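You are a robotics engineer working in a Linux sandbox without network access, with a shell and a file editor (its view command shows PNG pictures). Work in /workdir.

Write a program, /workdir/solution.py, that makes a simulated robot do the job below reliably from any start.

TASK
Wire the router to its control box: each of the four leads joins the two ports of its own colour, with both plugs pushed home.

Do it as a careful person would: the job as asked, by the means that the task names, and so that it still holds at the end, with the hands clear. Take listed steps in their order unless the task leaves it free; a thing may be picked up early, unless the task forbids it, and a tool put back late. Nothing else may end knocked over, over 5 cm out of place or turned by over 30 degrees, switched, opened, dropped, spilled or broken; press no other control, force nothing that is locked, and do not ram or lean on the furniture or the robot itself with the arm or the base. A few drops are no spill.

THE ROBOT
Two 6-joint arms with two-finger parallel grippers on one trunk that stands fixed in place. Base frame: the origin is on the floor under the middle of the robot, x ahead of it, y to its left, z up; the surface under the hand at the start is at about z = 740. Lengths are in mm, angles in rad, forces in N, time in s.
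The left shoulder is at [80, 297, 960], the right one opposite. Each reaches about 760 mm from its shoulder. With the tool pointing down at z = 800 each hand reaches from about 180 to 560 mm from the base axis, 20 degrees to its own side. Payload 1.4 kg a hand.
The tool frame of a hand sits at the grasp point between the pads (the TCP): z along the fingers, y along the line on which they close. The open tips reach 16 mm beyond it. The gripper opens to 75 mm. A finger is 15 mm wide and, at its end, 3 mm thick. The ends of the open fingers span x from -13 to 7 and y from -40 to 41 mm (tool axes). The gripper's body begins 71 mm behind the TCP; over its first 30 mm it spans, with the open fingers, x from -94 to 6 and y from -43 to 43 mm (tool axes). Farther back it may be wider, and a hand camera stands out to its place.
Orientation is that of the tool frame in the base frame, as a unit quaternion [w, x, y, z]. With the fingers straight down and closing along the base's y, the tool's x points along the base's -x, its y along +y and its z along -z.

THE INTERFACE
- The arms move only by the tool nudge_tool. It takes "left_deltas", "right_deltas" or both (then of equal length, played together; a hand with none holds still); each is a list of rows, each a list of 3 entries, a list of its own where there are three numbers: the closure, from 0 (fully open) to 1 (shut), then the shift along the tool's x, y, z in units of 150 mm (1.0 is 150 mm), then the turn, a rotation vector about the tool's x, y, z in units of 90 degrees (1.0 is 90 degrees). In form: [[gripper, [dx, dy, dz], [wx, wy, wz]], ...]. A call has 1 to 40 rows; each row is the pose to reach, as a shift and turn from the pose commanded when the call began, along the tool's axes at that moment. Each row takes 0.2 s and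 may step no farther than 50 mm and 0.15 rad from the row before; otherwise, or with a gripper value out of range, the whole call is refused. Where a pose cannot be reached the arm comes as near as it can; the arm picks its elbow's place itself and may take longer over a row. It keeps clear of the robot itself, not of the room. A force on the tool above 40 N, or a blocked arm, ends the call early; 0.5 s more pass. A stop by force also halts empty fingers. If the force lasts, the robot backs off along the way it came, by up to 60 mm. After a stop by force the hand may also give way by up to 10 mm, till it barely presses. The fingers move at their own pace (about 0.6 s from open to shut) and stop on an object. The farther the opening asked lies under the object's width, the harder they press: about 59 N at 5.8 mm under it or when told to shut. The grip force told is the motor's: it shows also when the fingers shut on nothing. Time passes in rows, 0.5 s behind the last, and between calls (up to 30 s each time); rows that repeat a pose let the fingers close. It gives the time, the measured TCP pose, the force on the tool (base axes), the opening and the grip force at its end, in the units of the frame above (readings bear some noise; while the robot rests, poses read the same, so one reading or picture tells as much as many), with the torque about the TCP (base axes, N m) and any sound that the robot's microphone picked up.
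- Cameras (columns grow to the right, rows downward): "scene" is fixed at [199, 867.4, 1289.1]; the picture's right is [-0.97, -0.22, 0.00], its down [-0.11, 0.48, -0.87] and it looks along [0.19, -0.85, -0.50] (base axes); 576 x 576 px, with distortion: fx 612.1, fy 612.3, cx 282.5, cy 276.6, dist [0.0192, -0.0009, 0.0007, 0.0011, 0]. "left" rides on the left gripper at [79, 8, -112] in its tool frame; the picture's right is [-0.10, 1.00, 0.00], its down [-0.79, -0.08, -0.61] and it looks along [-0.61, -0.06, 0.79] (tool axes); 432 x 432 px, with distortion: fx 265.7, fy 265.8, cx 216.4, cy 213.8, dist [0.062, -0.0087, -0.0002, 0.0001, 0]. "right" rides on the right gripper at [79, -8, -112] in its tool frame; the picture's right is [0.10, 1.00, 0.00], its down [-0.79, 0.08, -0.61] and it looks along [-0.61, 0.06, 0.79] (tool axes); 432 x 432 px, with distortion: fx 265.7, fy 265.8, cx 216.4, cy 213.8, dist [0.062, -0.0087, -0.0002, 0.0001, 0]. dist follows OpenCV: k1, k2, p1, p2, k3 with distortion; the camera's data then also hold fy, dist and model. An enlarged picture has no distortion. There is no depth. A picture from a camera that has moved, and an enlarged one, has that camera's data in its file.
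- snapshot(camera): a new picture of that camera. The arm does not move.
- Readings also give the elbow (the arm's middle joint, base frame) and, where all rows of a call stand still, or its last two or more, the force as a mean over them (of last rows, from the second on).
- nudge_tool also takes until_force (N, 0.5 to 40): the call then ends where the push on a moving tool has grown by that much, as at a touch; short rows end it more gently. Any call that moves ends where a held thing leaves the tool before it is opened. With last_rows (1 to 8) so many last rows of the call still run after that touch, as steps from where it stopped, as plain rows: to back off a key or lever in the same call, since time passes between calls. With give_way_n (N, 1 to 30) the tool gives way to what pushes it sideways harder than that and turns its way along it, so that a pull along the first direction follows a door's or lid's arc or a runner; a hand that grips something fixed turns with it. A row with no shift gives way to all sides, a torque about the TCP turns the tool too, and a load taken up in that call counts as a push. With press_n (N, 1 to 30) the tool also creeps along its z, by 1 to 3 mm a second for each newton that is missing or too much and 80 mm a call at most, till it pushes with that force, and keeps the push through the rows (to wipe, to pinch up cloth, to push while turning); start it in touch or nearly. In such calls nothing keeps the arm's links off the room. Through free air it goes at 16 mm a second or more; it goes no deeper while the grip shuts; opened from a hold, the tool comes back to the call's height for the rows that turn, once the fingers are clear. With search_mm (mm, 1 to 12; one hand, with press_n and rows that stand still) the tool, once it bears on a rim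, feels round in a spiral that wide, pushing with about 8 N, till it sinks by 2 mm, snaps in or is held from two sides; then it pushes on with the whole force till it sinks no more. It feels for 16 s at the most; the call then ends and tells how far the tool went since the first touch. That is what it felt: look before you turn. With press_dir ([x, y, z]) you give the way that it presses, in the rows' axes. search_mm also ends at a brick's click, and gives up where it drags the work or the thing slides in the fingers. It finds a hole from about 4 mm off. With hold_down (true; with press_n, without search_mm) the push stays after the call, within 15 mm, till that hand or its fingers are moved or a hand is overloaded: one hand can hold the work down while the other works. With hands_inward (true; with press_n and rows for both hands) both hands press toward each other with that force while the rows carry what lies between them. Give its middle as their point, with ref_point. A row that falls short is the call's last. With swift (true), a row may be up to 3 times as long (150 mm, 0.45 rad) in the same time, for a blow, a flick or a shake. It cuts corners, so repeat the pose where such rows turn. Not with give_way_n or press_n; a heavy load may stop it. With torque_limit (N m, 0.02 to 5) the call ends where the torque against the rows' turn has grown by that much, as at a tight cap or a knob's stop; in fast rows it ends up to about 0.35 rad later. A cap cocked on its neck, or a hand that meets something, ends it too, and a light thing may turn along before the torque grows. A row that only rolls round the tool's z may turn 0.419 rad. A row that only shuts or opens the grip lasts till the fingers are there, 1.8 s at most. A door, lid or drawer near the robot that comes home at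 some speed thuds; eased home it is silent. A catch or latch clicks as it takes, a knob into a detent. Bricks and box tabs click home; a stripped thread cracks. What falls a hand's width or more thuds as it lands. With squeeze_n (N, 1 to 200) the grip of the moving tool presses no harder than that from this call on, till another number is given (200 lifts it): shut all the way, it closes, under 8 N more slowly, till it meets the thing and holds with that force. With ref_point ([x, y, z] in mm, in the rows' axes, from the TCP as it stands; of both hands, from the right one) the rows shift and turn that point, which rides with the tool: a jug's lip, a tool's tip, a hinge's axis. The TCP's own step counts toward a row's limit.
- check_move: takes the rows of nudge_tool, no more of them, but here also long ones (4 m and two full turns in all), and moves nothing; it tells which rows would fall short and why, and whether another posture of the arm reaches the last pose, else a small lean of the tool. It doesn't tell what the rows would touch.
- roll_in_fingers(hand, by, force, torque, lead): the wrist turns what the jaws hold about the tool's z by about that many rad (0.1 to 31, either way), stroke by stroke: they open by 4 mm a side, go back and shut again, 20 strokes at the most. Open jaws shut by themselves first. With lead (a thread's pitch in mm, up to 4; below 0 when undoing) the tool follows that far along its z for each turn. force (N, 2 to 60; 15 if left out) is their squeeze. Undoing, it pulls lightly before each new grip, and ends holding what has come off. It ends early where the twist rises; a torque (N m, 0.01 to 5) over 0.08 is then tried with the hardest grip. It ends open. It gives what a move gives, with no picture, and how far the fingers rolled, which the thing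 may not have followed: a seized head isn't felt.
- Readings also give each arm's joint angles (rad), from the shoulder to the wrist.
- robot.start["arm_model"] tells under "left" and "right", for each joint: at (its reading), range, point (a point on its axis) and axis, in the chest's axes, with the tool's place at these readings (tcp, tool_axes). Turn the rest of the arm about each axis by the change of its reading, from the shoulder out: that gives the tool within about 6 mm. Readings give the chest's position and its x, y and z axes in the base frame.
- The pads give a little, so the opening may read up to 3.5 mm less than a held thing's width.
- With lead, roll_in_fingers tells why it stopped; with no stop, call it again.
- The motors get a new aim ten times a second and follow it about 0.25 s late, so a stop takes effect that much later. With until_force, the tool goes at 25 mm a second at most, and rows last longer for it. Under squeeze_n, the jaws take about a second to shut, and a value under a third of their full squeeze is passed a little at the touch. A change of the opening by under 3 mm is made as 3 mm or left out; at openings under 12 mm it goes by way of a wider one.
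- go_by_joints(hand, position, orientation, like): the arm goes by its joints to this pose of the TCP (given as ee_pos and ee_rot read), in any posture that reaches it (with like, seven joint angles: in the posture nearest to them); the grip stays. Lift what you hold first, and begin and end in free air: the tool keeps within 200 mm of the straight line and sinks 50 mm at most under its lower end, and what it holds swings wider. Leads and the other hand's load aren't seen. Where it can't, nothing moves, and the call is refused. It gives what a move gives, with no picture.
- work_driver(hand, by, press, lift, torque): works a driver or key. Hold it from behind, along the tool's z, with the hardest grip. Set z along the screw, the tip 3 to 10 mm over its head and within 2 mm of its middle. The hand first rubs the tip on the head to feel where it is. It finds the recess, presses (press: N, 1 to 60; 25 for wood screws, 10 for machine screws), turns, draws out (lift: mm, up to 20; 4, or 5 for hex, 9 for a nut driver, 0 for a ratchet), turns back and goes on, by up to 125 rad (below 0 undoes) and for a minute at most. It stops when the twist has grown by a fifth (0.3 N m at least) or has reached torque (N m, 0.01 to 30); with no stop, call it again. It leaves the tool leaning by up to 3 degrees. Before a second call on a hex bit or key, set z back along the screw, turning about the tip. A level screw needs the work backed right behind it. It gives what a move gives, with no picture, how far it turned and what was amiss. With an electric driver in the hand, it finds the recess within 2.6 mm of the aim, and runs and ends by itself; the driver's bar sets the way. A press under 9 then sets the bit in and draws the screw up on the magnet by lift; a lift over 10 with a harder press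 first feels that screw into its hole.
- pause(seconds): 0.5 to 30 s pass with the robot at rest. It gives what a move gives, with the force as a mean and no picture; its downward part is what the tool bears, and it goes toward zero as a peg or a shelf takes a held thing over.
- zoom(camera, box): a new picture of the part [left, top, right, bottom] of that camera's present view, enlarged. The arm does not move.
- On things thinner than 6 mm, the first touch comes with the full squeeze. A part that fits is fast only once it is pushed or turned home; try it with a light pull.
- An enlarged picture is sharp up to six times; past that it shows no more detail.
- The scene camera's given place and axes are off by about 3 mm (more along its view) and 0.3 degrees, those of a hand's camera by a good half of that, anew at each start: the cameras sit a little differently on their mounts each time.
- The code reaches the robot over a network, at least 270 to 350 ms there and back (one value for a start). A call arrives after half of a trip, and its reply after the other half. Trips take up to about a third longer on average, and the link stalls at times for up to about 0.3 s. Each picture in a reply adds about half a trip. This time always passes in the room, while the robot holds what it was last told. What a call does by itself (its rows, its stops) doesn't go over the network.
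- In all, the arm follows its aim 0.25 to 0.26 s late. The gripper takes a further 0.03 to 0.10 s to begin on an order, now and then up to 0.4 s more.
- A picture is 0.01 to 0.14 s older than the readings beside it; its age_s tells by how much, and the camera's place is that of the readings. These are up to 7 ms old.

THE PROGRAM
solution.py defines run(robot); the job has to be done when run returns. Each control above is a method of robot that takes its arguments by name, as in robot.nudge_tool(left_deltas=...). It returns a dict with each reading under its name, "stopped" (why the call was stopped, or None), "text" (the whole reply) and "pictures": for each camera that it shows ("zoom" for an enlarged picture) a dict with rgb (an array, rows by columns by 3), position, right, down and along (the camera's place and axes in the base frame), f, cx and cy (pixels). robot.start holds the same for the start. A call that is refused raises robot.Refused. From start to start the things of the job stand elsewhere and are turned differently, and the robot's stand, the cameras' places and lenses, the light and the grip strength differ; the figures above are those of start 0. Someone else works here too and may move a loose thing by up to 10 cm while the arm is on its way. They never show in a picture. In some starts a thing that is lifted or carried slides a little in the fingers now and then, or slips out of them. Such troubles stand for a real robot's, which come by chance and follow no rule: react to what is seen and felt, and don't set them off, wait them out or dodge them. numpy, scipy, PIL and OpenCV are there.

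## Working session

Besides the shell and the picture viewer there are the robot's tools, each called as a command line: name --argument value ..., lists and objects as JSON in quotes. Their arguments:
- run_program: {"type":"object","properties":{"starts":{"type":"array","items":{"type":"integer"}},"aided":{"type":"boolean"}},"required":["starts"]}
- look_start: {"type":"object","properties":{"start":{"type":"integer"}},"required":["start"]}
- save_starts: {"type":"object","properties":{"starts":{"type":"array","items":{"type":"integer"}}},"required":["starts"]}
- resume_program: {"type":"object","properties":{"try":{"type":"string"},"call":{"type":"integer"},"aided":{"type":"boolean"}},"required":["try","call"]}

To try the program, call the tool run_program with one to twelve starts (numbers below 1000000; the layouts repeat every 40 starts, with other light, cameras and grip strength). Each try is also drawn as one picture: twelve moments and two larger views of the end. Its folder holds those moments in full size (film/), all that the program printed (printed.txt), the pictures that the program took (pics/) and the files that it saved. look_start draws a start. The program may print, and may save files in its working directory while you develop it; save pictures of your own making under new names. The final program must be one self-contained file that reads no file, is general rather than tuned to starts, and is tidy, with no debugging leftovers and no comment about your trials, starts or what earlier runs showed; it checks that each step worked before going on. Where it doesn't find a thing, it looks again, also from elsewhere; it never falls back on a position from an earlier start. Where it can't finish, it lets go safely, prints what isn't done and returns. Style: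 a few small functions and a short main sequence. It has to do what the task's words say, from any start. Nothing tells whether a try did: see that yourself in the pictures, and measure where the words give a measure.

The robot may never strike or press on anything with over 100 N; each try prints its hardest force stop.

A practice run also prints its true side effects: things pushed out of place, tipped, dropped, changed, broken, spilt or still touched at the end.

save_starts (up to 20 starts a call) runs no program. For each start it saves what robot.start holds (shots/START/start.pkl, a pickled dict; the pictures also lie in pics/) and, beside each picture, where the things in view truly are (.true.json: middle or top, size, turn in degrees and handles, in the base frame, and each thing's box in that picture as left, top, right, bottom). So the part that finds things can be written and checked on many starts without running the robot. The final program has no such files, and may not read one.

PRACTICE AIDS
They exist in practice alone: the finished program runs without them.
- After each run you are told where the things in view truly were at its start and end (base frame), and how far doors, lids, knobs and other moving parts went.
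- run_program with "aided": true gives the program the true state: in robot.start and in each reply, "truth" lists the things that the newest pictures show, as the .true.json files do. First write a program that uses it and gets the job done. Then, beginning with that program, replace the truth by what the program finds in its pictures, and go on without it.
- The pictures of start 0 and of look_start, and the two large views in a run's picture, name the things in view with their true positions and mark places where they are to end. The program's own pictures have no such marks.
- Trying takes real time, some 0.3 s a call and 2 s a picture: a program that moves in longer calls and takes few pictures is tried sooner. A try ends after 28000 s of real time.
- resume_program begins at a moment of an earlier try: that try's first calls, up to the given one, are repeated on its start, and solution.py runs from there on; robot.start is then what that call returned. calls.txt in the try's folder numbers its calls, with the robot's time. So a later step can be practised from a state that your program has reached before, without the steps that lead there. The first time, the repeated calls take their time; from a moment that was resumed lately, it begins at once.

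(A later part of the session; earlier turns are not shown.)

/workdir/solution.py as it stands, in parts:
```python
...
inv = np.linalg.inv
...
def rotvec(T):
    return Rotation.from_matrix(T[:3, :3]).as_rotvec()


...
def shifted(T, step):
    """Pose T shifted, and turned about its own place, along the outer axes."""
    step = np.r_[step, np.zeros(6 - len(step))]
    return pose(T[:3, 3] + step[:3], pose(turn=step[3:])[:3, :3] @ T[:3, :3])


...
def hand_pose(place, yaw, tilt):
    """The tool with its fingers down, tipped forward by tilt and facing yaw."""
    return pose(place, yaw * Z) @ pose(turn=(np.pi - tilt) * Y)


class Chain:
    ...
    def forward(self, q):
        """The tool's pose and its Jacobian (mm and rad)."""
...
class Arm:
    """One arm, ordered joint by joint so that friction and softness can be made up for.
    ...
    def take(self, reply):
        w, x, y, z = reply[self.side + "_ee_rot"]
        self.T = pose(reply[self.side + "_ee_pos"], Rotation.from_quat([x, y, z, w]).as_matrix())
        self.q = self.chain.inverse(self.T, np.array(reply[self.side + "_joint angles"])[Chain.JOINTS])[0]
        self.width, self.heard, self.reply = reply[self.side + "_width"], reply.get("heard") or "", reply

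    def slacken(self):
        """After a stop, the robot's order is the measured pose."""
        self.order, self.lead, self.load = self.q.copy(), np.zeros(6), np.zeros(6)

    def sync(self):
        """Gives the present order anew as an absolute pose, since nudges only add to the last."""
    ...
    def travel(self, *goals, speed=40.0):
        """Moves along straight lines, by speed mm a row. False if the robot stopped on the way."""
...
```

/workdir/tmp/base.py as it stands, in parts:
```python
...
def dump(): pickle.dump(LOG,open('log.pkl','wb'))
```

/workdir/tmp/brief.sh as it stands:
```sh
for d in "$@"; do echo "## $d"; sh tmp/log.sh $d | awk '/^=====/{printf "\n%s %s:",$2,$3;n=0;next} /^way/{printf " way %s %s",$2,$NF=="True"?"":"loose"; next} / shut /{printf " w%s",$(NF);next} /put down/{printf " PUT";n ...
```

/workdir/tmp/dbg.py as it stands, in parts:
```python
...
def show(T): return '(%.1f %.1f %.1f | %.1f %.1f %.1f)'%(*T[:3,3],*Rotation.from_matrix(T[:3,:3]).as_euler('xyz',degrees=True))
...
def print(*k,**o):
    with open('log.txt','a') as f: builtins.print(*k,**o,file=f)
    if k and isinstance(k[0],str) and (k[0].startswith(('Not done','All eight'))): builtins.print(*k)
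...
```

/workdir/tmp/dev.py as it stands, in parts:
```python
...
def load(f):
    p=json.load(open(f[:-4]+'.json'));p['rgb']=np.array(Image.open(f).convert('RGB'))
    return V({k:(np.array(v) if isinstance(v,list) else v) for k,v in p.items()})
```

```bash
cd /workdir && cat src/d_arm.py src/e_find.py
```

```text
# ---------------------------------------------------------------- the arms

FULL_OPENING, SAFE_HEIGHT = 75.0, 880.0
STIFFNESS = np.array([80, 80, 80, 10, 10, 10]) * 1e3  # of the joints, N mm / rad
FLEX = 1e-3  # how far the hand tips up per newton of push, rad
CARE = np.array([0.4, 1, 1, 30, 30, 30])  # how much a plug's errors count, per mm and rad


class Setback(Exception):
    """A step did not work out, so the plug has to be looked for anew."""


def slack(q):
    """How far friction holds each joint behind its order (rad)."""
    return np.array([7, 14 + 19 * np.sin(abs(q[1])), 17, 16, 12, 10]) * 1e-3


def steadiest_change(J, step, lead, limit):
    """The joint change for a small step. Joints rather keep their direction, as turning round is inexact."""
    J, best = J * CARE[:, None], (np.inf, None)
    for way in np.array(list(itertools.product((1, -1), repeat=6))):
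        size, miss = nnls(np.vstack([J * way, 8 * np.eye(6)]), np.r_[CARE * step, np.zeros(6)], maxiter=100)
        doubt = 0.1 * (way * limit - lead) * norm(J, axis=0)
        best = min(best, (np.hypot(miss, norm(doubt[size > 0])), way * size), key=lambda entry: entry[0])
    return best[1]


class Arm:
    """One arm, ordered joint by joint so that friction and softness can be made up for.

    Each joint's order exceeds its measured angle q by lead (friction) and load (a push that is asked for).
    """

    def __init__(self, robot, side):
        self.robot, self.side, self.chain = robot, side, Chain(robot.start, side)
        self.sign = 1 if side == "left" else -1
        self.opening, self.error, self.parked = FULL_OPENING, np.eye(4), False
        self.take(robot.start)
        self.slacken()
        self.lens = View({"pictures": {side: robot.start["pictures"][side]}})
        self.camera = inv(self.T) @ self.lens.T

    def take(self, reply):
        w, x, y, z = reply[self.side + "_ee_rot"]
        self.T = pose(reply[self.side + "_ee_pos"], Rotation.from_quat([x, y, z, w]).as_matrix())
        self.q = self.chain.inverse(self.T, np.array(reply[self.side + "_joint angles"])[Chain.JOINTS])[0]
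        self.width, self.heard, self.reply = reply[self.side + "_width"], reply.get("heard") or "", reply

    def slacken(self):
        """After a stop, the robot's order is the measured pose."""
        self.order, self.lead, self.load = self.q.copy(), np.zeros(6), np.zeros(6)

    def sync(self):
        """Gives the present order anew as an absolute pose, since nudges only add to the last."""
        T = self.chain.forward(self.order)[0]
        x, y, z, w = Rotation.from_matrix(T[:3, :3]).as_quat()
        was = self.T  #D
        try:
            self.take(self.robot.go_by_joints(hand=self.side, position=T[:3, 3].tolist(), orientation=[w, x, y, z],
                                              like=list(self.reply[self.side + "_joint angles"])))
        except self.robot.Refused:
            print('REFUSED sync')  #D
            return
        if norm(gap(was, self.T)[:3]) > 3: say(self, 'SYNC moved', gap(was, self.T) * DEG, (self.order - self.q) * 1e3)  #D
        self.lead = np.clip(self.order - self.q, -slack(self.q), slack(self.q))

    def play(self, orders, **options):
        """Plays joint orders, one a row. False if the robot stopped on the way."""
        steps, self.error, self.parked = [], np.eye(4), False
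        for order in np.clip(orders, *self.chain.range.T):
            last = steps[-1] if steps else self.order
            step = self.chain.forward((last + order) / 2)[1] @ (order - last)
            count = int(max(norm(step[:3]) / 46, norm(step[3:]) / 0.135, abs(order - last).max() / 0.25)) + 1
            steps += list(np.linspace(last, order, count + 1)[1:])
        for first in range(0, len(steps), 40):
            origin, part = inv(self.chain.forward(self.order)[0]), steps[first:first + 40]
            rows = [[1 - self.opening / FULL_OPENING, (D[:3, 3] / 150).tolist(), (rotvec(D) * 2 / np.pi).tolist()]
                    for D in (origin @ self.chain.forward(order)[0] for order in part)]
            self.take(self.robot.nudge_tool(**{self.side + "_deltas": rows}, **options))
            self.order = part[-1]
            if self.reply["stopped"]:
                say(self, 'STOP')  #D
                self.slacken()
                return False
        return True

    def travel(self, *goals, speed=40.0):
        """Moves along straight lines, by speed mm a row. False if the robot stopped on the way."""
        T, q, orders = self.T, self.q, []
        for goal in goals:
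            step = gap(T, goal)
            count = int(max(norm(step[:3]) / speed, norm(step[3:]) / 0.11)) + 1
            for k in range(1, count + 1):
                q, last = self.chain.inverse(shifted(T, step * k / count), q, 0.05)[0], q
                self.lead = np.where(abs(q - last) > 1e-3, np.sign(q - last) * slack(q), self.lead)
                orders.append(q + self.lead)
            T = goal
        self.load = np.zeros(6)
        arrived = self.play(orders + orders[-1:] * 3)
        if arrived: rec('travel', self.side, self.order, self.q, self.lead, orders[-1] - orders[max(len(orders) - 2, 0)], self.width)  #D
        return arrived

    def adjust(self, part, goal, force=0, gain=0.9):
        """Moves a part that rides with the tool a little toward goal, pushing along goal's x with force."""
        J, limit, before = self.chain.forward(self.q)[1], slack(self.q), self.q
        J[:3] += np.cross(J[3:].T, part[:3, 3] - self.T[:3, 3]).T
        J = np.kron(np.eye(2), goal[:3, :3].T) @ J
        change = gain * steadiest_change(J, gap(inv(goal) @ part, np.eye(4)), self.lead, limit)
        load = force * (J[0] / STIFFNESS + np.linalg.lstsq(J, np.r_[0, 0, 0, FLEX * Y], rcond=1e-4)[0])
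        lead = np.where(abs(change) > 3e-4, 0.9 * np.sign(change) * limit + 0.1 * self.lead, self.lead)
        order = self.order + change + lead - self.lead + load - self.load
        ramp = np.linspace(self.order, order, min(int(abs(load - self.load).max() / 0.04), 11) + 2)[1:]
        self.load = load
        if self.play([*ramp, order, order]):
            moved = self.q - before
            self.lead = np.clip(lead + change - moved, -limit, limit)
            if not force:
                self.lead = np.where(abs(moved) > 1.5e-3, np.sign(moved) * limit, self.lead)

    def settle(self, part, goal, tolerance):
        """Adjusts until a part, given in the tool's frame, is at goal by the readings."""
        for _ in range(2):
            if norm(CARE * gap(inv(goal) @ self.T @ part, np.eye(4))) > tolerance:
                self.adjust(self.T @ part, goal)

    def relax(self):
        """Stops pushing."""
        order, self.load = self.order - self.load, np.zeros(6)
        self.play(np.linspace(self.order, order, 4))

    def grip(self, opening):
        self.opening = opening
        self.play([self.order] * 5)

    def is_laden(self):
        return self.opening == 0 and 12 < self.width < 28

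    def holds(self, colour):
        """Whether the fingers lie flat on the sides of a plug."""
        return self.is_laden() and -2.4 < self.width - BODY_WIDTH[colour] < 0.5

    def reaches(self, *goals):
        """Whether the tool can take these poses with room to spare in the joints."""
        q = self.chain.at
        for goal in goals:
            q, miss = self.chain.inverse(goal, q, 0.1)
            if miss > 0.5:
                return False
        return True

    def look(self, points=None, margin=0):
        """A picture, enlarged to the given points."""
        if points is None:
            reply = self.robot.snapshot(camera=self.side)
        else:
            self.lens.T = self.error @ self.T @ self.camera
            pixels = np.clip(self.lens.pixels(points), 0, self.lens.size)
            half = np.clip(np.ptp(pixels, axis=0).max() / 2 + margin, 36, self.lens.size.min() / 2)
            middle = np.clip((pixels.min(0) + pixels.max(0)) / 2, half, self.lens.size - half)
            reply = self.robot.zoom(camera=self.side, box=np.r_[middle - half, middle + half].round().tolist())
        if reply.get("heard"): print('HEARD in look', reply["heard"])  #D
        view = View(reply)
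        view.T = self.error @ self.T @ self.camera
        return view

    def rise(self, goal):
        """Goes up above everything on the table, and from there to goal."""
        up = shifted(self.T, max(SAFE_HEIGHT - self.T[2, 3], 0) * Z)
        self.opening = FULL_OPENING if self.T[2, 3] > SAFE_HEIGHT - 20 else self.opening
        arrived = self.travel(up, goal)
        self.sync()
        return arrived

    def park(self):
        if not self.parked:
            self.parked = self.rise(hand_pose((290, 470 * self.sign, 1010), 0.3 * self.sign, 0.1))


# ---------------------------------------------------------------- finding things

def plug_corners(plug):
    return carry(plug, corners((-44, -9, -8), (8, 9, 8)))


def fit_lying(view, colour, guess):
    """The pose of a plug that lies about there, and the share of its outline that is seen."""
    reach = 8 * view.f[0] / norm(guess[:3, 3] - view.T[:3, 3])
    T, share = fit_outline(view, plug_outline(colour), guess, [15, 15, 15, 0.07, 0.07, 0.3], reach)
    return T, share * (abs((T @ MIDDLE)[2, 3] - LYING) < 30)


def with_sleeve(view, colour, T, share):
    """Marks a plug's fit down, to half at most, if its sleeve does not show."""
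    sleeve = carry(T, np.linspace(-36, -46, 6)[:, None] * X)
    return T, share * (0.5 + 0.5 * sample(view.masks[colour], view.pixels(sleeve)).mean())


def best_fit(fits):
    return max(fits, key=lambda fit: fit[1])


def take_turn(arms, arm):
    """Gets the other arm out of this one's way."""
    next(other for other in arms if other is not arm).park()
    return arm


def overlook(arm, x, y):
    """Takes a wide picture of the table in front of a panel at about x, y."""
    arm.rise(hand_pose((250, y, 1020), 0, np.arctan2(x - 135, 315) - 0.56))
    if arm.width < FULL_OPENING - 5:
        arm.grip(FULL_OPENING)
    return arm.look()


def level(eye, T):
    """The turn about the eye that makes a panel seen at T level and brings it to its true height."""
    error = np.eye(4)
    for _ in range(3):
        slopes = np.cross([T[:3, 3] - eye, T[:3, 1]], Z)[:, :2]
        turn = pose(eye, np.r_[np.linalg.solve(slopes, [PORT_HEIGHT - T[2, 3], -T[2, 1]]), 0]) @ pose(-eye)
        T, error = turn @ T, turn @ error
    return error


def measure_gaps(view, panel, T):
    """Notes which ports of a panel seen at T hold a plug, and how far each stands out."""
    panel.gaps = {}
    for colour in COLOURS:
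        port, fits = T @ panel.place(colour), []
        for out, play in ((0, 0), (4, 0), (4, 1), (8, 1), (12, 1)):  # a plug that stands out may droop
            spread = [3, 0.3 + 0.6 * play, 0.3, 0.02, 0.02 + 0.03 * play, 0.1]
            plug, share = fit_outline(view, plug_outline(colour), port @ pose(-out * X), spread, 4)
            fits.append(with_sleeve(view, colour, plug, share - 0.08 * play))
        plug, score = best_fit(fits)
        if score > 0.27:
            panel.gaps[colour] = -(inv(port) @ plug)[0, 3]
        if score > 0.15: print(colour, '%.2f %.1f' % (score, -(inv(port) @ plug)[0, 3]), end='; ')  #D


def measure_panel(arm, view, panel):
    """Measures a panel from above, and learns from it how the camera truly leans."""
    spread = [30, 30, 30, 0.1, 0.1, 0.1]
    rough = fit_outline(view, panel.outline, aim_at_panel(view, panel, panel.T), spread, 6)[0]
    close = arm.look(carry(rough, corners((-45, -100, -15), (15, 100, 23))))
    T, share = fit_outline(close, panel.outline, rough, spread, 10)
    draw(close, panel.outline, T, 'panel')  #D
    if share < 0.4:
        print('PANEL unclear', share)  #D
        return False
    measure_gaps(close, panel, T)
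    arm.error = level(view.T[:3, 3], T)
    view.T, T = arm.error @ view.T, arm.error @ T
    panel.T = pose(T[:3, 3], heading(T) * Z)
    print('panel', panel.order[0], round(share, 2), show(T))  #D
    return True


def find_panels(arms):
    """Both panels, the left one first."""
    panels = []
    for (x, y), arm in itertools.product([(650, 170), (560, 60), (650, 320), (480, 200)], arms):
        view = overlook(take_turn(arms, arm), x, y * arm.sign)
        panel = next((panel for panel in spot_panels(view)
                      if all(norm(panel.T[:3, 3] - known.T[:3, 3]) > 150 for known in panels)), None)
        if panel and measure_panel(arm, view, panel):
            panels.append(panel)
        if len(panels) == 2:
            panels.sort(key=lambda panel: -panel.T[1, 3])
            panels[0].arm, panels[1].arm = arms
            return panels
    raise Setback("the two rows of ports were not found")


def survey(arms, panel, aside=0):
    """Measures a panel anew, and gives a wide picture of the table before it."""
    view = overlook(take_turn(arms, panel.arm), panel.T[0, 3], panel.T[1, 3] + aside * panel.arm.sign)
    measure_panel(panel.arm, view, panel)
    return view


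def spot_loose(view, colour, panels, viewed):
    """Where plugs of that colour seem to lie in the survey of one panel."""
    hidden = [carry(panel.T, corners(low - margin, high + margin)) for panel in panels for low, high in panel.blocks()
              for margin in [np.array([2, 2, 2] if panel is viewed else [15, 30, 5])]]
    return spot_plugs(view, colour, viewed.T[:3, 3] - 130 * X, (190, 380), hidden)


def lead_order(arms, panels):
    """The colours from the lead nearest to the ports on, so that none gets covered. The widest span comes last."""
    view, table = survey(arms, panels[0]), level_grid(panels[0].T[:2, 3] - (130, 160), (125, 300), TABLE, 3)
    seen = {colour: sample(mask, view.pixels(table)).sum(1) + 1e-6 for colour, mask in view.masks.items()}
    widest = max(COLOURS, key=lambda colour: panels[0].port(colour)[1, 3] - panels[1].port(colour)[1, 3])
    return sorted(COLOURS, key=lambda colour: (colour == widest, -np.average(table[:, 0, 0], weights=seen[colour])))


def measure_lying(arm, colour, rough):
    """Takes a close look at a spotted plug, which may point either way. None if it is no plug."""
    view, flipped = arm.look(plug_corners(rough), 12), rough @ MIDDLE @ pose(turn=np.pi * Z) @ inv(MIDDLE)
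    plug, score = best_fit(with_sleeve(view, colour, *fit_lying(view, colour, guess)) for guess in (rough, flipped))
    draw(view, plug_outline(colour), plug, 'plug'); print('plug', colour, round(score, 2), show(plug))  #D
    if score < 0.42:
        return None
    eye, middle = view.T[:3, 3], (plug @ MIDDLE)[:3, 3]
    return pose(eye + (middle - eye) * (LYING - eye[2]) / (middle[2] - eye[2]), heading(plug) * Z) @ inv(MIDDLE)


def find_plug(arms, panels, panel, colour):
    """The loose plug farthest toward a panel's side (None if one sits in the port), and the picture that shows it."""
    for viewed, aside in itertools.product([panel] + [p for p in panels if p is not panel], (0, 110, -110)):
        view, found = survey(arms, viewed, aside), None
        if colour in panel.gaps:
            return None, view
        for rough in spot_loose(view, colour, panels, viewed):
            if found is None or (rough[1, 3] - found[1, 3]) * panel.arm.sign > 100:
                plug = measure_lying(viewed.arm, colour, rough)
                found = found if plug is None else plug
        if found is not None:
            return found, view
    raise Setback("no loose plug was seen")
```

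```bash
cd /workdir && cat src/f_pick.py
```

```text
# ---------------------------------------------------------------- taking a plug and laying it down

GRASP = hand_pose((-23, 0, 12.5), 0, np.radians(32))  # the tool in the frame of the plug it holds
Grasp = collections.namedtuple("Grasp", "cost pose opening firm")


def hand_points(opening):
    """Points on the fingers, the gripper's body and the camera, in the tool's frame."""
    fingers = np.linspace((8, -5, opening / 2 + 3, 16), (8, -70, opening / 2 + 28, -58), 7)
    return np.array([(x, y, z) for back, front, half, z in [*fingers, (6, -94, 45, -72), (105, 70, 22, -100)]
                     for x in np.linspace(back, front, 4) for y in (-half, 0, half)])


def tip_points(opening, width):
    """Points that the fingertips pass as they shut on a plug, in the tool's frame."""
    return np.array([(x, side * y, 16) for x in (-5, 2, 8) for side in (1, -1)
                     for y in np.linspace(width / 2, opening / 2 + 3, 9)])


def clearance(points, panels):
    """How near the points come to the boxes and to what is plugged into them."""
    return min(np.maximum(low - local, local - high).max(1).min()
               for panel in panels for local in [carry(inv(panel.T), points)] for low, high in panel.blocks())


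def clutter(view, colour, plug):
    """A function that tells how deep points, given in a lying plug's frame, reach into the other leads.

    Those are taken to be as high as they look wide.
    """
    widths = [cv2.distanceTransform(mask.astype(np.uint8), cv2.DIST_L2, 3)
              for name, mask in view.masks.items() if name != colour]
    heights = np.minimum(np.max(widths, axis=0) * 2 * norm(plug[:3, 3] - view.T[:3, 3]) / view.f[0], BODY_HEIGHT)

    def depth(points):
        below = view.pixels(carry(plug, points * (X + Y) - 4 * Z))
        return np.maximum(sample(heights, below) - BODY_HEIGHT / 2 - points[:, 2], 0)
    return depth


@functools.lru_cache(None)
def grasps(width):
    """Ways to take a lying plug, the plainest first.

    The hand may stand swung against the plug, as the fingers turn it, and leave less room on either side.
    It may also lean or stay high, but such a grasp is only firm enough to lay the plug elsewhere.
    """
    ways, stances = [], [(0, 3), (0, 7), (11, 2), (-11, 2), (22, 0.5), (-22, 0.5)]
    for swing, (lean, above), left, right in itertools.product(np.linspace(-45, 45, 13), stances, *[(7.5, 3, 0)] * 2):
        turn = pose(turn=np.radians(lean) * X) @ pose(turn=np.radians(swing) * Z)
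        T = pose((left - right) / 2 * Y) @ MIDDLE @ turn @ inv(MIDDLE) @ GRASP
        opening = width + left + right + 0.36 * abs(swing) + 0.14 * abs(lean)
        lift = above - BODY_HEIGHT / 2 - carry(T, tip_points(opening, width))[:, 2].min()
        cost = abs(swing) + abs(lean) / 2 + 4 * lift + 1.4 * (15 - left - right) + 5 * (0 in (left, right))
        if lift < 4.4:
            ways.append(Grasp(cost, shifted(T, lift * Z), opening, (lean, above) == stances[0]))
    return sorted(ways, key=lambda way: way.cost)


def best_grasp(arm, colour, plug, panels, room=7, depth=None):
    """The easiest way to take a plug, with so much room (mm) to the boxes and least depth in other leads."""
    best, width = Grasp(np.inf, GRASP, 0, False), BODY_WIDTH[colour]
    reaches = functools.lru_cache(None)(lambda turn: arm.reaches(plug @ way.pose, shifted(plug @ way.pose, 60 * Z)))
    for way in grasps(width):
        if way.cost > best.cost:
            break
        cost = way.cost + 6 * max(room - clearance(carry(plug @ way.pose, hand_points(way.opening)), panels), 0)
        if depth:
            cost += 10 * depth(carry(way.pose, tip_points(way.opening, width))).max()
        if cost < best.cost and reaches(way.pose[:3, :3].tobytes()):
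            best = way._replace(cost=cost)
    return best


def reaches_port(arm, port):
    return arm.reaches(*(port @ pose(x * X) @ GRASP for x in (-70, 30)))


def plugging_arm(arms, panel, colour, preferred):
    return max(arms, key=lambda arm: (reaches_port(arm, panel.port(colour)), arm is preferred))


def choose_arm(arms, colour, plug, port, panels):
    """The arm that takes the plug most easily, best one that also reaches the port."""
    costs = {arm: best_grasp(arm, colour, plug, panels).cost + 10 * (arm.sign * (port[1, 3] + plug[1, 3]) < 0)
             + 45 * (not reaches_port(arm, port)) for arm in arms}
    print('costs', {a.side: round(c) if c < 1e9 else 'x' for a, c in costs.items()})  #D
    if min(costs.values()) == np.inf:
        raise Setback("the plug is out of reach")
    return min(arms, key=costs.get)


def upright(arm, plug):
    """Where the readings will put a plug seen from here once the hand is at it.

    A lying plug looks leaning by as much as the hand is turned from where it is read.
    """
    flat, middle, tool = pose(turn=heading(plug) * Z), (plug @ MIDDLE)[:3, 3], arm.T[:3, 3]
    lean = pose(turn=np.clip(rotvec(plug @ inv(flat)), -0.1, 0.1))
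    return pose(tool + carry(inv(lean), middle - tool)) @ lean @ flat @ inv(MIDDLE)


def see_lying(arm, colour, plug, doubt):
    """Looks again for a plug that lay there, give or take doubt (mm). Gives its pose and the picture."""
    view = arm.look(plug_corners(plug), doubt + 10)
    guesses = spot_plugs(view, colour, (plug @ MIDDLE)[:3, 3], (doubt, doubt), least=0.5)
    fits = [fit_lying(view, colour, guess) for guess in guesses + [plug @ pose(y * Y) for y in (0, 4, -4)]]
    seen, share = best_fit((T, share * (norm(gap(plug, T)[:3]) < doubt) * (T[:3, 0] @ plug[:3, 0] > 0.8)) for T, share in fits)
    draw(view, plug_outline(colour), seen, 'plug'); print('plug', colour, round(share, 2), show(seen))  #D
    if share < 0.4:
        raise Setback("the plug is not where it was seen")
    return seen, view


def close_in(arm, colour, plug, panels, room):
    """Brings the open fingers down around a lying plug, looking again on the way. Gives the grasp."""
    arm.rise(plug @ pose((-35, 0, 100)) @ best_grasp(arm, colour, plug, panels, room).pose)
    seen, view = see_lying(arm, colour, plug, 70)
    if norm(gap(plug, upright(arm, seen))[:2]) > 35:  # it has been moved
        plug = pose(np.r_[upright(arm, seen)[:2, 3], LYING], heading(seen) * Z)
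    way = best_grasp(arm, colour, plug, panels, room, clutter(view, colour, seen))
    print('way', round(way.cost, 0), show(way.pose @ inv(GRASP)), round(way.opening), way.firm)  #D
    if way.cost == np.inf:
        raise Setback("the plug is out of reach")
    arm.opening = way.opening
    for height in (50, 26):
        if not arm.travel(shifted(upright(arm, seen), height * Z) @ way.pose, speed=height / 2):
            raise Setback("the hand met something")
        seen = see_lying(arm, colour, seen, 18)[0]
    goal = upright(arm, seen)
    for height in (17, 9, 0):
        arm.adjust(arm.T @ inv(way.pose), shifted(goal, height * Z), gain=1)
        say(arm, 'down', height, gap(inv(goal) @ arm.T @ inv(way.pose), pose(height * Z)) * DEG)  #D
    arm.settle(inv(way.pose), goal, 1.8)
    if (arm.T @ inv(way.pose))[2, 3] > goal[2, 3] + 4.5:
        say(arm, 'blocked', gap(inv(goal) @ arm.T @ inv(way.pose), np.eye(4)) * DEG)  #D
        raise Setback("the fingers do not get down beside the plug")
    return way


def pick(arm, colour, plug, panels, room):
    """Takes a lying plug and lifts it."""
    way = close_in(arm, colour, plug, panels, room)
    arm.grip(0)
    say(arm, 'shut')  #D
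    if not arm.holds(colour): arm.look(plug_corners(arm.T @ inv(GRASP)), 20)  #D
    if not arm.is_laden():
        raise Setback("the fingers did not shut on the plug")
    arm.travel(shifted(arm.T, 60 * Z), speed=15)
    if not (way.firm and arm.holds(colour)):
        raise Setback("the plug needs a better place for a firm grasp")


def let_go(arm):
    if arm.opening == 0:
        arm.grip(max(arm.width + 11, 28))
    arm.travel(arm.T @ pose(-45 * Z), speed=12)


def resting_place(movers, view, colour, plug, port, panels):
    """A free place, from beside a lying plug to before its port, where these arms can lay it down and take it."""
    depth, patch = clutter(view, colour, plug), level_grid((-18, 0), (30, 24), -BODY_HEIGHT / 2, 3).reshape(-1, 3)
    middle, hand, places = (plug @ MIDDLE)[:3, 3], carry(GRASP, hand_points(33)), []
    for away, part, turned in itertools.product(range(55, 190, 8), np.linspace(0, 1, 7), (1, 0.75, 0.5, 0.25, 0)):
        spot = np.array([port[0, 3] - away, middle[1] + part * (port[1, 3] - middle[1]), LYING])
        place = pose(spot, turned * heading(plug) * Z) @ inv(MIDDLE)
        cost = abs(norm(spot - middle) - 30) / 4 + 15 * (1 - turned) * abs(heading(plug))
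        cost += 60 * depth(carry(inv(plug) @ place, patch)).mean() + 6 * max(14 - clearance(carry(place, hand), panels), 0)
        places.append((cost, place))
    places.sort(key=lambda entry: entry[0])
    return next((place for _, place in places
                 if all(arm.reaches(place @ GRASP, shifted(place @ GRASP, 60 * Z)) for arm in movers)), plug)


def put_down(arm, held, place):
    """Lays the held plug on the table."""
    goal = shifted(place @ inv(held), 4 * Z)
    arm.travel(shifted(goal, 60 * Z), speed=20)
    arm.travel(goal, speed=10)
    say(arm, 'put down', show(place))  #D
```

```bash
cd /workdir && cat src/g_job.py; cat tmp/dbg.py; cat mk.sh
```

```text
# ---------------------------------------------------------------- plugging in

class Insertion:
    """A plug on its way into a port, both followed in the hand's pictures.

    held is the plug's pose in the tool's frame, T the panel's as the arm sees it from where it stands.
    """

    def __init__(self, arm, panel, colour):
        self.arm, self.panel, self.colour = arm, panel, colour
        self.held, self.T, self.length, self.entered = inv(GRASP), panel.T, PIN_LENGTH[colour], False

    def port(self):
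        return self.T @ self.panel.place(self.colour)

    def tip(self):
        return self.arm.T @ self.held @ pose(self.length * X)

    def goal(self, tip):
        """The tool's pose that puts the pin's tip there in the port's frame."""
        return self.port() @ pose(tip - self.length * X) @ inv(self.held)

    def fit_held(self, view, reach):
        spread = [4, 1.5, 4, 0.02, 0.1, 0.02]
        T, share = fit_outline(view, plug_outline(self.colour), self.arm.T @ self.held, spread, reach, reach)
        return inv(self.arm.T) @ T, share - reach / 400

    def see_plug(self, view=None):
        """Measures how the plug sits in the fingers, unless the given picture shows it unmoved."""
        if not self.arm.holds(self.colour):
            raise Setback("the plug has left the fingers")
        if view:
            held, share = self.fit_held(view, 4)
            draw(view, plug_outline(self.colour), self.arm.T @ held, 'both', True, over=True)  #D
            ends = [self.length * X, -BODY_LENGTH * X]
            if share > 0.55 and abs(carry(held, ends) - carry(self.held, ends)).max() < 1:
                return
        view = self.arm.look(plug_corners(self.arm.T @ self.held), 12)
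        held, share = best_fit(self.fit_held(view, reach) for reach in (6, 16, 40))
        draw(view, plug_outline(self.colour), self.arm.T @ held, 'held', True); print('held', round(share, 2), show(GRASP @ held))  #D
        if share < 0.3:
            raise Setback("the plug is not clearly seen in the fingers")
        self.held = held

    def see_panel(self, afresh=False):
        if afresh:
            view = self.arm.look()
            self.T = aim_at_panel(view, self.panel, self.T)
        else:
            inward = -np.sign(self.panel.place(self.colour)[1, 3]) * 20
            view = self.arm.look(carry(self.port(), corners((0, inward - 70, -15), (0, inward + 70, 23))))
        self.T, share = best_fit(fit_outline(view, self.panel.outline, self.T @ pose(y * Y), [10, 10, 10, 0.1, 0.1, 0.1], reach)
                                 for y, reach in ((0, 10), (0, 40), (8, 16), (-8, 16)))
        draw(view, self.panel.outline, self.T, 'port', keep=True); self.share = share  #D
        if share < 0.15:
            raise Setback("the panel is not clearly seen")
        return view

    def look(self):
        """The pin's tip in the port's frame. Notes whether it is in the hole."""
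        self.see_plug(self.see_panel())
        tip = (inv(self.port()) @ self.tip())[:3, 3]
        self.entered = tip[0] > 2.5 and norm(tip[1:]) < 1.4
        say(self.arm, 'tip', show(inv(self.port()) @ self.tip()), '%.2f' % self.share)  #D
        return tip

    def check_hold(self):
        """Makes sure that the plug can go home as it is held."""
        home = self.panel.port(self.colour) @ inv(self.held)
        if clearance(carry(home, hand_points(BODY_WIDTH[self.colour])), [self.panel]) < 0 or not self.arm.reaches(home):
            raise Setback("the plug sits badly in the fingers")

    def bring(self):
        """Carries the plug high, so that its cable clears the others, and lowers it toward its port."""
        self.see_plug()
        self.check_hold()
        if not self.arm.travel(self.goal((-45, 0, 110)), speed=20):
            raise Setback("the way to the port was cut short")
        self.arm.sync()
        self.see_panel(afresh=True)
        self.see_plug()
        self.check_hold()
        self.arm.travel(self.goal((-28, 0, 40)), speed=15)

    def withdraw(self):
        """Draws the plug back and up, if it is before its port."""
        if norm(gap(self.tip(), self.port())[:3]) < 60:
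            self.arm.travel(self.goal((-30, 0, 0)), self.goal((-40, 0, 70)), speed=12)

    def retake(self):
        """Takes hold of a plug that sits in its port but is not home."""
        depth = (self.length - self.panel.gaps[self.colour]) * X
        self.arm.rise(self.goal(depth + (-45, 0, 110)))
        self.see_panel(afresh=True)
        self.arm.opening = 30
        for height in (50, 26):
            self.arm.travel(self.goal(depth + height * Z), speed=height / 2)
            self.see_panel()
        for height in (17, 9, 0):
            self.arm.adjust(self.tip(), self.port() @ pose(depth + height * Z), gain=1)
        self.see_panel()
        self.arm.settle(self.held, self.goal(depth) @ self.held, 1.8)
        self.arm.grip(0)
        self.see_plug()

    def enter(self, offset):
        """Feeds the pin into the hole, always moving forward. False if it has missed."""
        self.arm.travel(self.goal(offset - 20 * X), speed=10)
        for _ in range(10):
            tip = self.look()
            miss = norm((tip - offset)[1:])
            if self.entered or tip[0] > 0 and miss < 0.6:
                break
            depth = 3 if miss < 0.6 and tip[0] > -5 else min(tip[0] + max(1.5, -tip[0] / 2), 3)
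            self.arm.adjust(self.tip(), self.port() @ pose(offset + depth * X))
        for force in (8, 12):
            if not self.entered:
                print('   force', force)  #D
                self.arm.adjust(self.tip(), self.port() @ pose(offset + 3 * X), force)
                self.look()
        return self.entered

    def find_hole(self):
        """Tries the hole's middle first, then a little to each side."""
        for offset in np.array([(0, 0, 0), (0, 0, 0), (0, 0, 1.2), (0, 0, -1.2), (0, 1.2, 0), (0, -1.2, 0)]):
            if self.enter(offset):
                return
            self.arm.relax()
            self.arm.travel(self.goal(offset - 38 * X), speed=10)
            self.arm.sync()
        raise Setback("the pin does not find the hole")

    def push(self):
        """Pushes ever harder until the plug snaps home, or is seen at home under a hard push."""
        self.check_hold()
        tip = (inv(self.port()) @ self.tip())[:3, 3]
        for force in (10, 19, 25, 30, 34):
            print('   force', force)  #D
            self.arm.adjust(self.tip(), self.port() @ pose(tip + np.clip(self.length - tip[0], 0, 4) * X), force, 0.8)
            snapped, tip = "snap" in self.arm.heard, self.look()
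            if snapped and tip[0] > self.length - 3 or force >= 25 and tip[0] > self.length - 0.3:
                self.entered, self.panel.gaps[self.colour] = True, 0.0
                return
            if not self.entered and tip[0] < 4:
                break
        raise Setback("the plug does not go home")


# ---------------------------------------------------------------- the job

def reseat(arms, panel, colour):
    """Pushes home a plug that sits in its port."""
    arm = plugging_arm(arms, panel, colour, panel.arm)
    insertion = Insertion(take_turn(arms, arm), panel, colour)
    try:
        insertion.retake()
        insertion.push()
    finally:
        arm.relax()
        let_go(arm)


def fetch_and_plug(arms, panels, panel, colour, plug, view, room):
    """Takes a lying plug and plugs it in. Failing that, lays it where it is easier to take."""
    port = panel.port(colour)
    arm = take_turn(arms, choose_arm(arms, colour, plug, port, panels))
    plugger, insertion = plugging_arm(arms, panel, colour, arm), Insertion(arm, panel, colour)
    try:
        pick(arm, colour, plug, panels, room)
        if arm is not plugger:
            raise Setback("only the other arm reaches the port")
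        insertion.bring()
        insertion.find_hole()
        insertion.push()
    finally:
        arm.relax()
        if arm.is_laden() and not insertion.entered:
            insertion.withdraw()
            put_down(arm, insertion.held, resting_place({arm, plugger}, view, colour, plug, port, panels))
        let_go(arm)


def connect(arms, panels, panel, colour):
    """Tries until a port has its plug, keeping more or less room (mm) to the boxes each time."""
    for room in (7, 7, 10, 4, 13):
        print('=====', colour, panel.arm.side, room)  #D
        try:
            plug, view = find_plug(arms, panels, panel, colour)
            if plug is not None:
                fetch_and_plug(arms, panels, panel, colour, plug, view, room)
            elif not panel.is_home(colour):
                reseat(arms, panel, colour)
            return
        except (Setback, panel.arm.robot.Refused) as reason:
            print(f"{colour} plug, {panel.arm.side} box: {reason}")


def wire(arms, panels):
    """Plugs lead after lead, then checks all ports and goes over those that are not home. Gives what is left."""
    ports = pending = list(itertools.product(lead_order(arms, panels), panels))
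    for _ in range(3):
        for colour, panel in pending:
            connect(arms, panels, panel, colour)
        for panel in panels:
            survey(arms, panel)
        pending = [(colour, panel) for colour, panel in ports if not panel.is_home(colour)]
        if not pending:
            break
    return [f"{colour} plug at the {panel.arm.side} box" for colour, panel in pending]


def run(robot):
    arms = [Arm(robot, "left"), Arm(robot, "right")]
    try:
        for arm in arms:
            arm.sync()
        undone = wire(arms, find_panels(arms))
    except (Setback, robot.Refused) as reason:
        undone = [f"the wiring, as {reason}"]
    for arm in arms:
        arm.park()
    print("Not done: " + "; ".join(undone) if undone else "All eight plugs are home.")


np.set_printoptions(precision=1,suppress=True,linewidth=200)
DEG=np.array([1,1,1,57.296,57.296,57.296])
NP=[0];IM=[None]
def show(T): return '(%.1f %.1f %.1f | %.1f %.1f %.1f)'%(*T[:3,3],*Rotation.from_matrix(T[:3,:3]).as_euler('xyz',degrees=True))
def draw(view,outline,T,tag,faint=False,keep=False,over=False):
    im=IM[0] if over else view.rgb.astype(np.uint8).copy()
    for c,p,n in outline(view,T):
        uv=view.pixels(carry(T,p));off=find_edges(view,c,uv,n,3,faint)
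        for u,o in zip(uv,off): cv2.circle(im,tuple(np.round(u).clip(-9,999).astype(int)),1,(0,0,0) if np.isnan(o) else (255,255,255) if abs(o)<.8 else (255,0,255),-1)
    IM[0]=im
    if not over: NP[0]+=1
    cv2.imwrite('d%03d.jpg'%(NP[0]),im[...,::-1]);print('[%d]'%NP[0],end=' ') if not over else 0
def say(a,*k):
    r=a.reply;s=a.side
    print('%.0fs'%r['time'],s[0],*k,'F',np.array(r[s+'_contact_force']).round(),'w',a.width,r['stopped'] or '',a.heard)
import builtins
def print(*k,**o):
    with open('log.txt','a') as f: builtins.print(*k,**o,file=f)
    if k and isinstance(k[0],str) and (k[0].startswith(('Not done','All eight'))): builtins.print(*k)
def rec(*k):
    import json
    with open('rec.jsonl','a') as f: f.write(json.dumps([x.tolist() if hasattr(x,'tolist') else x for x in k])+'\n')
cat src/[a-y]_*.py tmp/dbg.py > solution.py
```

```bash
cd /workdir && cat tmp/log.sh; for s in 19 22 23; do echo "#### $s"; sh tmp/brief.sh runs/020_start$s; done
```

```text
sed -e 's/stopped in row \([0-9]*\) ([a-z]* hand): the arm was blocked[^;]*; the commanded pose is now the measured one/BLK\1/' $1/log.txt | grep -v -e levelled -e 'STOP.*BLK' | awk '/^   force/{printf "\nf%s ",$2;p=1;next}{printf "%s%s",p?"":"\n",$0;p=0}' | cut -c1-170
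#### 19
## runs/020_start19

blue left: way 1.0  w16.7 f19s
blue right: way 9.0  w17.1 f19s
green left: way 1.0  w14.9 f19s
green right: way 17.0  !the fingers do not get down beside the plug!
green right: way 12.0  w14.9 f19s
red left: way 1.0  w14.9 f19s
red right: way 1.0  w14.9 f19s
yellow left: way 1.0  w14.9 f19s
yellow right: way 39.0  !the fingers do not get down beside the plug!
yellow right: way 39.0  !the fingers do not get down beside the plug!
yellow right: way 39.0  !the fingers do not get down beside the plug!
yellow right: way 39.0  !the fingers do not get down beside the plug!
yellow right: way 39.0  !the fingers do not get down beside the plug!
yellow right: way 39.0  !the fingers do not get down beside the plug!
yellow right: way 39.0  !the fingers do not get down beside the plug!
yellow right: way 39.0  !the fingers do not get down beside the plug!
yellow right: way 39.0  !the fingers do not get down beside the plug!
yellow right: way 39.0  !the fingers do not get down beside the plug!
yellow right: way 39.0  !the fingers do not get down beside the plug!
yellow right: way 46.0  !the fingers do not get down beside the plug!
yellow right: way 39.0  !the fingers do not get down beside the plug!
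yellow right: way 39.0  !the fingers do not get down beside the plug!
yellow right: way 39.0  !the fingers do not get down beside the plug!
Not done: yellow plug at the right box
#### 22
## runs/020_start22

blue left: way 1.0  w17.0 f19s
blue right: way 9.0  w17.0 f19s
green left: way 1.0  w15.0 f19
green right: way 24.0  w15.0 f19s
red left: way 1.0  w15.0 f19
red right: way 1.0  w15.0 f19s
yellow left: way 1.0  w15.0 f19s
yellow right: way 31.0  w15.0 f12 f12 f12 f19 f25
blue left: !the plug sits badly in the fingers!
blue left: !the plug sits badly in the fingers!
blue left: !the plug sits badly in the fingers!
blue left: !the plug sits badly in the fingers!
blue left: !the plug sits badly in the fingers!
blue left: !the plug sits badly in the fingers!
blue left: !the plug sits badly in the fingers!
blue left: !the plug sits badly in the fingers!
blue left: !the plug sits badly in the fingers!
blue left: !the plug sits badly in the fingers!
Not done: blue plug at the left box
#### 23
## runs/020_start23

blue left: way 18.0 loose w17.1 STOP !the plug needs a better place for a firm grasp!
blue left: way 22.0 loose w17.5 PUT !the plug needs a better place for a firm grasp!
blue left: way 1.0  w16.7 f19s
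blue right: way 1.0  w16.7 f19s
green left: way 15.0  w14.9 f19s
green right: way 1.0  w14.8 f19
red left: way 1.0  w14.8 f19s
red right: way 1.0  w14.8 f19s
yellow left: way 16.0  w14.9 f19s
yellow right: way 16.0  w14.9 f19s
blue left:
blue left:
Not done: blue plug at the left box
```

```bash
cd /workdir && sh tmp/log.sh runs/020_start19 | awk '/===== yellow right/{c++} c>=1 && c<=2' | head -70; ls runs/020_start19 | head -20; ls runs/020_start19/film
```

```text
===== yellow right 7
[141] red 0.65 -0.4; green 0.80 0.2; blue 0.69 -0.4; panel red 0.92 (485.1 -70.7 785.0 | 0.0 -0.2 -2.0)
[142] plug yellow 0.99 (269.8 -143.9 745.9 | 0.3 -0.0 -90.4)
costs {'left': 56, 'right': 39}
[143] plug yellow 1.0 (277.2 -129.8 746.5 | 3.1 2.9 -90.1)
way 39.0 (-3.3 9.7 0.3 | 0.0 0.0 37.5) 44 True
[144] plug yellow 1.0 (276.0 -133.8 750.4 | 3.2 3.0 -90.9)
[145] plug yellow 1.0 (276.4 -133.9 750.7 | 3.3 2.9 -90.9)
670s r down 17 [  1.9   0.5 -27.4   0.2  -0.2  -0.8] F [ 0.  6. -1.] w 44.0  
671s r down 9 [  1.9   0.5 -35.4   0.2  -0.2  -0.8] F [ 2.  5. -1.] w 44.0  
672s r down 0 [  1.8   0.5 -44.4   0.2  -0.2  -0.8] F [ 0.  5. -1.] w 44.0  
674s r blocked [  1.6   0.5 -44.5   0.3  -0.1  -0.7] F [ 1.  5. -1.] w 44.0  
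yellow plug, right box: the fingers do not get down beside the plug
===== yellow right 7
681s r SYNC moved [-37.2 -38.6 -19.7  -3.8  16.3  41.5] [ -3.6 -19.3  17.1 -36.9 -34.9 -98.5] F [2. 5. 4.] w 75.0  
[146] red 0.64 -0.4; green 0.77 0.2; blue 0.69 -0.4; panel red 0.92 (485.0 -95.5 785.0 | -0.0 -0.4 -7.3)
[147] plug yellow 0.99 (264.3 -148.3 745.7 | 0.4 0.1 -95.6)
costs {'left': 56, 'right': 39}
[148] plug yellow 1.0 (278.3 -132.7 746.2 | 3.1 2.5 -90.5)
way 39.0 (-3.3 9.7 0.3 | 0.0 0.0 37.5) 44 True
[149] plug yellow 1.0 (277.1 -133.7 750.9 | 3.8 3.1 -90.6)
[150] plug yellow 0.98 (276.2 -133.6 751.0 | 3.8 3.2 -90.4)
696s r down 17 [ -0.5  -1.8 -28.5   0.5   0.8   0.1] F [ 2.  5. -1.] w 44.0  
698s r down 9 [ -0.7  -1.8 -36.4   0.5   0.8   0.1] F [ 2.  5. -2.] w 44.0  
699s r down 0 [ -0.8  -1.8 -45.4   0.5   0.8   0.1] F [ 1.  4. -1.] w 44.0  
701s r blocked [ -1.   -1.8 -45.4   0.5   0.8   0.1] F [ 1.  4. -0.] w 44.0  
yellow plug, right box: the fingers do not get down beside the plug
calls.txt
d001.jpg
d002.jpg
d003.jpg
d004.jpg
d005.jpg
d006.jpg
d007.jpg
d008.jpg
d009.jpg
d010.jpg
d011.jpg
d012.jpg
d013.jpg
d014.jpg
d015.jpg
d016.jpg
d017.jpg
d018.jpg
d019.jpg
00_0s.png
01_36s.png
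02_79s.png
03_121s.png
04_175s.png
05_251s.png
06_394s.png
07_551s.png
08_721s.png
09_845s.png
10_989s.png
11_1121s.png
```

```bash
cd /workdir && grep -n -E ' 6(6[0-9]|7[0-9]|8[0-2])\.' runs/020_start19/calls.txt | cut -c1-250 | head -40; ls runs/020_start19 | grep -v jpg; head -3 runs/020_start19/calls.txt; cat tmp/exp.py
```

```text
400:400 661.4 s nudge_tool
401:401 662.4 s go_by_joints
402:402 662.8 s zoom
403:403 665.7 s nudge_tool
404:404 666.1 s zoom
405:405 667.7 s nudge_tool
406:406 668.0 s zoom
407:407 669.6 s nudge_tool
408:408 670.7 s nudge_tool
409:409 671.7 s nudge_tool
410:410 672.8 s nudge_tool
411:411 673.8 s nudge_tool
412:412 675.5 s nudge_tool
413:413 678.0 s nudge_tool
414:414 679.6 s nudge_tool
415:415 681.0 s go_by_joints
416:416 681.3 s snapshot
417:417 682.0 s zoom
calls.txt
film
film.png
log.txt
pics
printed.txt
rec.jsonl
solution.py
1 1.3 s go_by_joints
2 2.4 s go_by_joints
3 6.3 s nudge_tool


def run(robot):
    import pickle
    now=robot.start; robot.start=pickle.load(open('/workdir/shots/12/start.pkl','rb'))
    arm=Arm(robot,'left'); arm.take(now); arm.slacken(); arm.opening=0
    panel=Panel(pose((490,250,785)),('blue','yellow','red','green'))
    ins=Insertion(arm,panel,'blue'); ins.held=inv(GRASP)@pose((-1,2.1,.3)); ins.see_plug()
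    ins.T=arm.T@ins.held@pose(3.6*X)@inv(panel.place('blue'))
    ins.look()
    for force in (25,25,30):
        tip=(inv(ins.port())@ins.tip())[:3,3]
        print('   force',force)
        arm.adjust(ins.tip(),ins.port()@pose(tip+ADV*X,np.radians(PITCH)*Y),force,GAIN)
        s=arm.heard
        ins.look()
        if s: break
    builtins.print(open('log.txt').read())
ADV,PITCH,GAIN=4,1.5,0.9
```

View /workdir/runs/020_start19/film/08_721s.png

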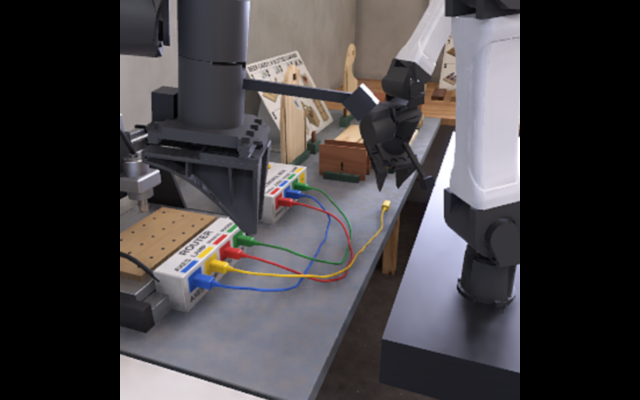

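```bash
cd /workdir && ls shots | head -50; cp solution.py tmp/sol_keep.py; cat > tmp/exp.py <<'EOF'


def run(robot):
    import pickle
    now=robot.start; robot.start=pickle.load(open('/workdir/shots/19/start.pkl','rb'))
    builtins.print(now['text'])
    arm=Arm(robot,'right'); arm.take(now); arm.slacken(); arm.opening=44
    builtins.print(show(arm.T),arm.q, arm.chain.range)
    D=inv(arm.T)@shifted(arm.T,-20*Z)
    r=robot.check_move(right_deltas=[[0.4,(D[:3,3]/150*k).tolist(),[0,0,0]] for k in (0.2,0.5,1,2)])
    builtins.print(r['text'], {k:v for k,v in r.items() if k not in('text','pictures')})
    arm.travel(shifted(arm.T,-20*Z),speed=10)
    builtins.print(arm.reply['text'])
    builtins.print({k:v for k,v in arm.reply.items() if k not in('text','pictures')})
EOF
cat src/[a-y]_*.py tmp/dbg.py tmp/exp.py > solution.py
```

```text
0
1
10
11
12
13
14
15
16
17
18
19
2
20
21
22
23
24
25
26
27
28
29
3
30
31
32
33
34
35
36
37
38
39
4
5
6
7
8
9
```

resume_program --try "020_start19" --call 407

```text
start 19: the program ran to its end; ended at 671 s after 2 calls; force stops 0; side effects: none; picture: runs/021_start19/film.png
truly, at the start (base frame, mm): yellow lead middle [285.0, 71.0, 743.0]; yellow plug middle [294.0, 331.0, 748.0], turned -2.0 degrees; yellow plug middle [277.0, -188.0, 748.0], turned 178.0 degrees; red lead middle [348.0, 118.0, 743.0]; red plug middle [342.0, 378.0, 748.0], turned 1.0 degrees; red plug middle [354.0, -142.0, 748.0], turned -179.0 degrees; green lead middle [387.0, 94.0, 743.0]; green plug middle [388.0, 356.0, 748.0], turned 0.0 degrees; green plug middle [388.0, -168.0, 748.0], turned -180.0 degrees; blue lead middle [430.0, 52.0, 743.0]; blue plug middle [432.0, 314.0, 748.0], turned 0.0 degrees; blue plug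 middle [430.0, -209.0, 748.0], turned 180.0 degrees; short divider middle [430.0, -279.0, 789.0], turned 0.0 degrees; short divider middle [430.0, -325.0, 789.0], turned 0.0 degrees; side slat middle [410.0, -380.0, 763.0], turned 0.0 degrees; side slat middle [410.0, -418.0, 763.0], turned 0.0 degrees
truly, at the end (base frame, mm): yellow lead middle [313.0, 113.0, 754.0]; yellow plug middle [473.0, 273.0, 785.0], turned -90.0 degrees; yellow plug middle [277.0, -134.0, 748.0], turned -178.0 degrees; red lead middle [348.0, 113.0, 761.0]; red plug middle [473.0, 227.0, 785.0], turned -91.0 degrees; red plug middle [473.0, -1.0, 785.0], turned -90.0 degrees; green lead middle [356.0, 58.0, 760.0]; green plug middle [475.0, 181.0, 785.0], turned -90.0 degrees; green plug middle [475.0, -93.0, 785.0], turned -83.0 degrees; blue lead middle [379.0, 135.0, 758.0]; blue plug middle [474.0, 319.0, 785.0], turned -90.0 degrees; blue plug middle [474.0, -47.0, 785.0], turned -90.0 degrees; short divider middle [430.0, -279.0, 789.0], turned 0.0 degrees; short divider middle [430.0, -325.0, 789.0], turned 0.0 degrees; side slat middle [410.0, -380.0, 763.0], turned 0.0 degrees; side slat middle [410.0, -418.0, 763.0], turned 0.0 degrees
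.1]
 [ 0.   3.1]
 [-1.5  1.5]
 [ 0.   3.1]
 [-2.1  2.1]]
right hand would fall short: row 1, 2, 3, 4 (row 1: the arm would meet the robot's body; short by 4.0 mm and 0.0 rad; no clear posture reaches the last pose from here; it does with the tool turned by [-0.122, 0.192, -0.14] rad about the base axes) {'stopped': None, 'right hand would fall short': "row 1, 2, 3, 4 (row 1: the arm would meet the robot's body; short by 4.0 mm and 0.0 rad; no clear posture reaches the last pose from here; it does with the tool turned by [-0.122, 0.192, -0.14] rad about the base axes)"}
time: 671.1
left_ee_pos: [289.4, 471.4, 1010.3]
left_ee_rot: [0.048, -0.15, 0.987, 0.007]
left_contact_force: [-2.9, -3.5, -2.6]
left_moment: [0.0, -0.1, 0.07]
left_width: 27.9
left_grasp_force: 0.1
left_joint angles: [-0.613, 0.134, 0.0, 1.548, 1.367, 1.539, -0.311]
left_elbow: [105.0, 332.0, 1222.1]
right_ee_pos: [265.2, -116.1, 808.4]
right_ee_rot: [0.259, 0.436, 0.857, -0.088]
right_contact_force: [0.7, 5.7, -1.2]
right_moment: [0.0, 0.1, -0.06]
right_width: 44.0
right_grasp_force: 0.0
right_joint angles: [0.916, 0.269, 0.0, 2.272, 0.689, 2.119, 1.881]
right_elbow: [115.0, -229.2, 1214.9]
right hand out of reach, approached as far as the arm can: row 1 (row 1: the arm would meet the robot's body; short by 16.0 mm and 0.017 rad)
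right joints allow a turn about the tool's z of: [0.175, 0.0]
chest position: [0.1, -0.0, 960.2]
chest axes: [[1.0, 0.0, 0.0], [0.0, 1.0, 0.0], [0.0, 0.0, 1.0]]
stops so far: 2
{'stopped': None, 'time': 671.1, 'left_ee_pos': [289.4, 471.4, 1010.3], 'left_ee_rot': [0.048, -0.15, 0.987, 0.007], 'left_contact_force': [-2.9, -3.5, -2.6], 'left_moment': [0.0, -0.1, 0.07], 'left_width': 27.9, 'left_grasp_force': 0.1, 'left_joint angles': [-0.613, 0.134, 0.0, 1.548, 1.367, 1.539, -0.311], 'left_elbow': [105.0, 332.0, 1222.1], 'right_ee_pos': [265.2, -116.1, 808.4], 'right_ee_rot': [0.259, 0.436, 0.857, -0.088], 'right_contact_force': [0.7, 5.7, -1.2], 'right_moment': [0.0, 0.1, -0.06], 'right_width': 44.0, 'right_grasp_force': 0.0, 'right_joint angles': [0.916, 0.269, 0.0, 2.272, 0.689, 2.119, 1.881], 'right_elbow': [115.0, -229.2, 1214.9], 'right hand out of reach, approached as far as the arm can': "row 1 (row 1: the arm would meet the robot's body; short by 16.0 mm and 0.017 rad)", "right joints allow a turn about the tool's z of": [0.175, 0.0], 'chest position': [0.1, -0.0, 960.2], 'chest axes': [[1.0, 0.0, 0.0], [0.0, 1.0, 0.0], [0.0, 0.0, 1.0]], 'stops so far': 2}
```

```bash
cd /workdir && cat > tmp/exp.py <<'EOF'


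def run(robot):
    import pickle,re,json
    out=[]
    for side in ('right','left'):
      arm=Arm(robot,side); arm.sync()
      O=arm.chain.forward(arm.order)[0]
      for z,tilt in ((760,32),(830,32),(900,32)):
        for y in (-200,-150,-100,-50,0,50):
          for yaw in (-90,-70,-50,-30,-10,10,30,50):
            if side=='left' and (z!=760 or yaw not in(-50,-10,30)): continue
            if z!=760 and yaw not in(-50,-10,30): continue
            s=-arm.sign
            xs=np.arange(360,200,-5.)
            poses=[hand_pose((330,-150*s,900),np.radians(yaw*s),np.radians(tilt))]+[hand_pose((x,y*s,z),np.radians(yaw*s),np.radians(tilt)) for x in xs]
            rows=[[0.4,(D[:3,3]/150).tolist(),(rotvec(D)*2/np.pi).tolist()] for D in (inv(O)@p for p in poses)]
            try: r=robot.check_move(**{side+'_deltas':rows}); t=r['text']
            except robot.Refused as e: t='REF '+str(e)
            out.append((side,z,y,yaw,t))
    json.dump(out,open('out.json','w'))
EOF
cat src/[a-y]_*.py tmp/dbg.py tmp/exp.py > solution.py
```

```text
(no output)
```

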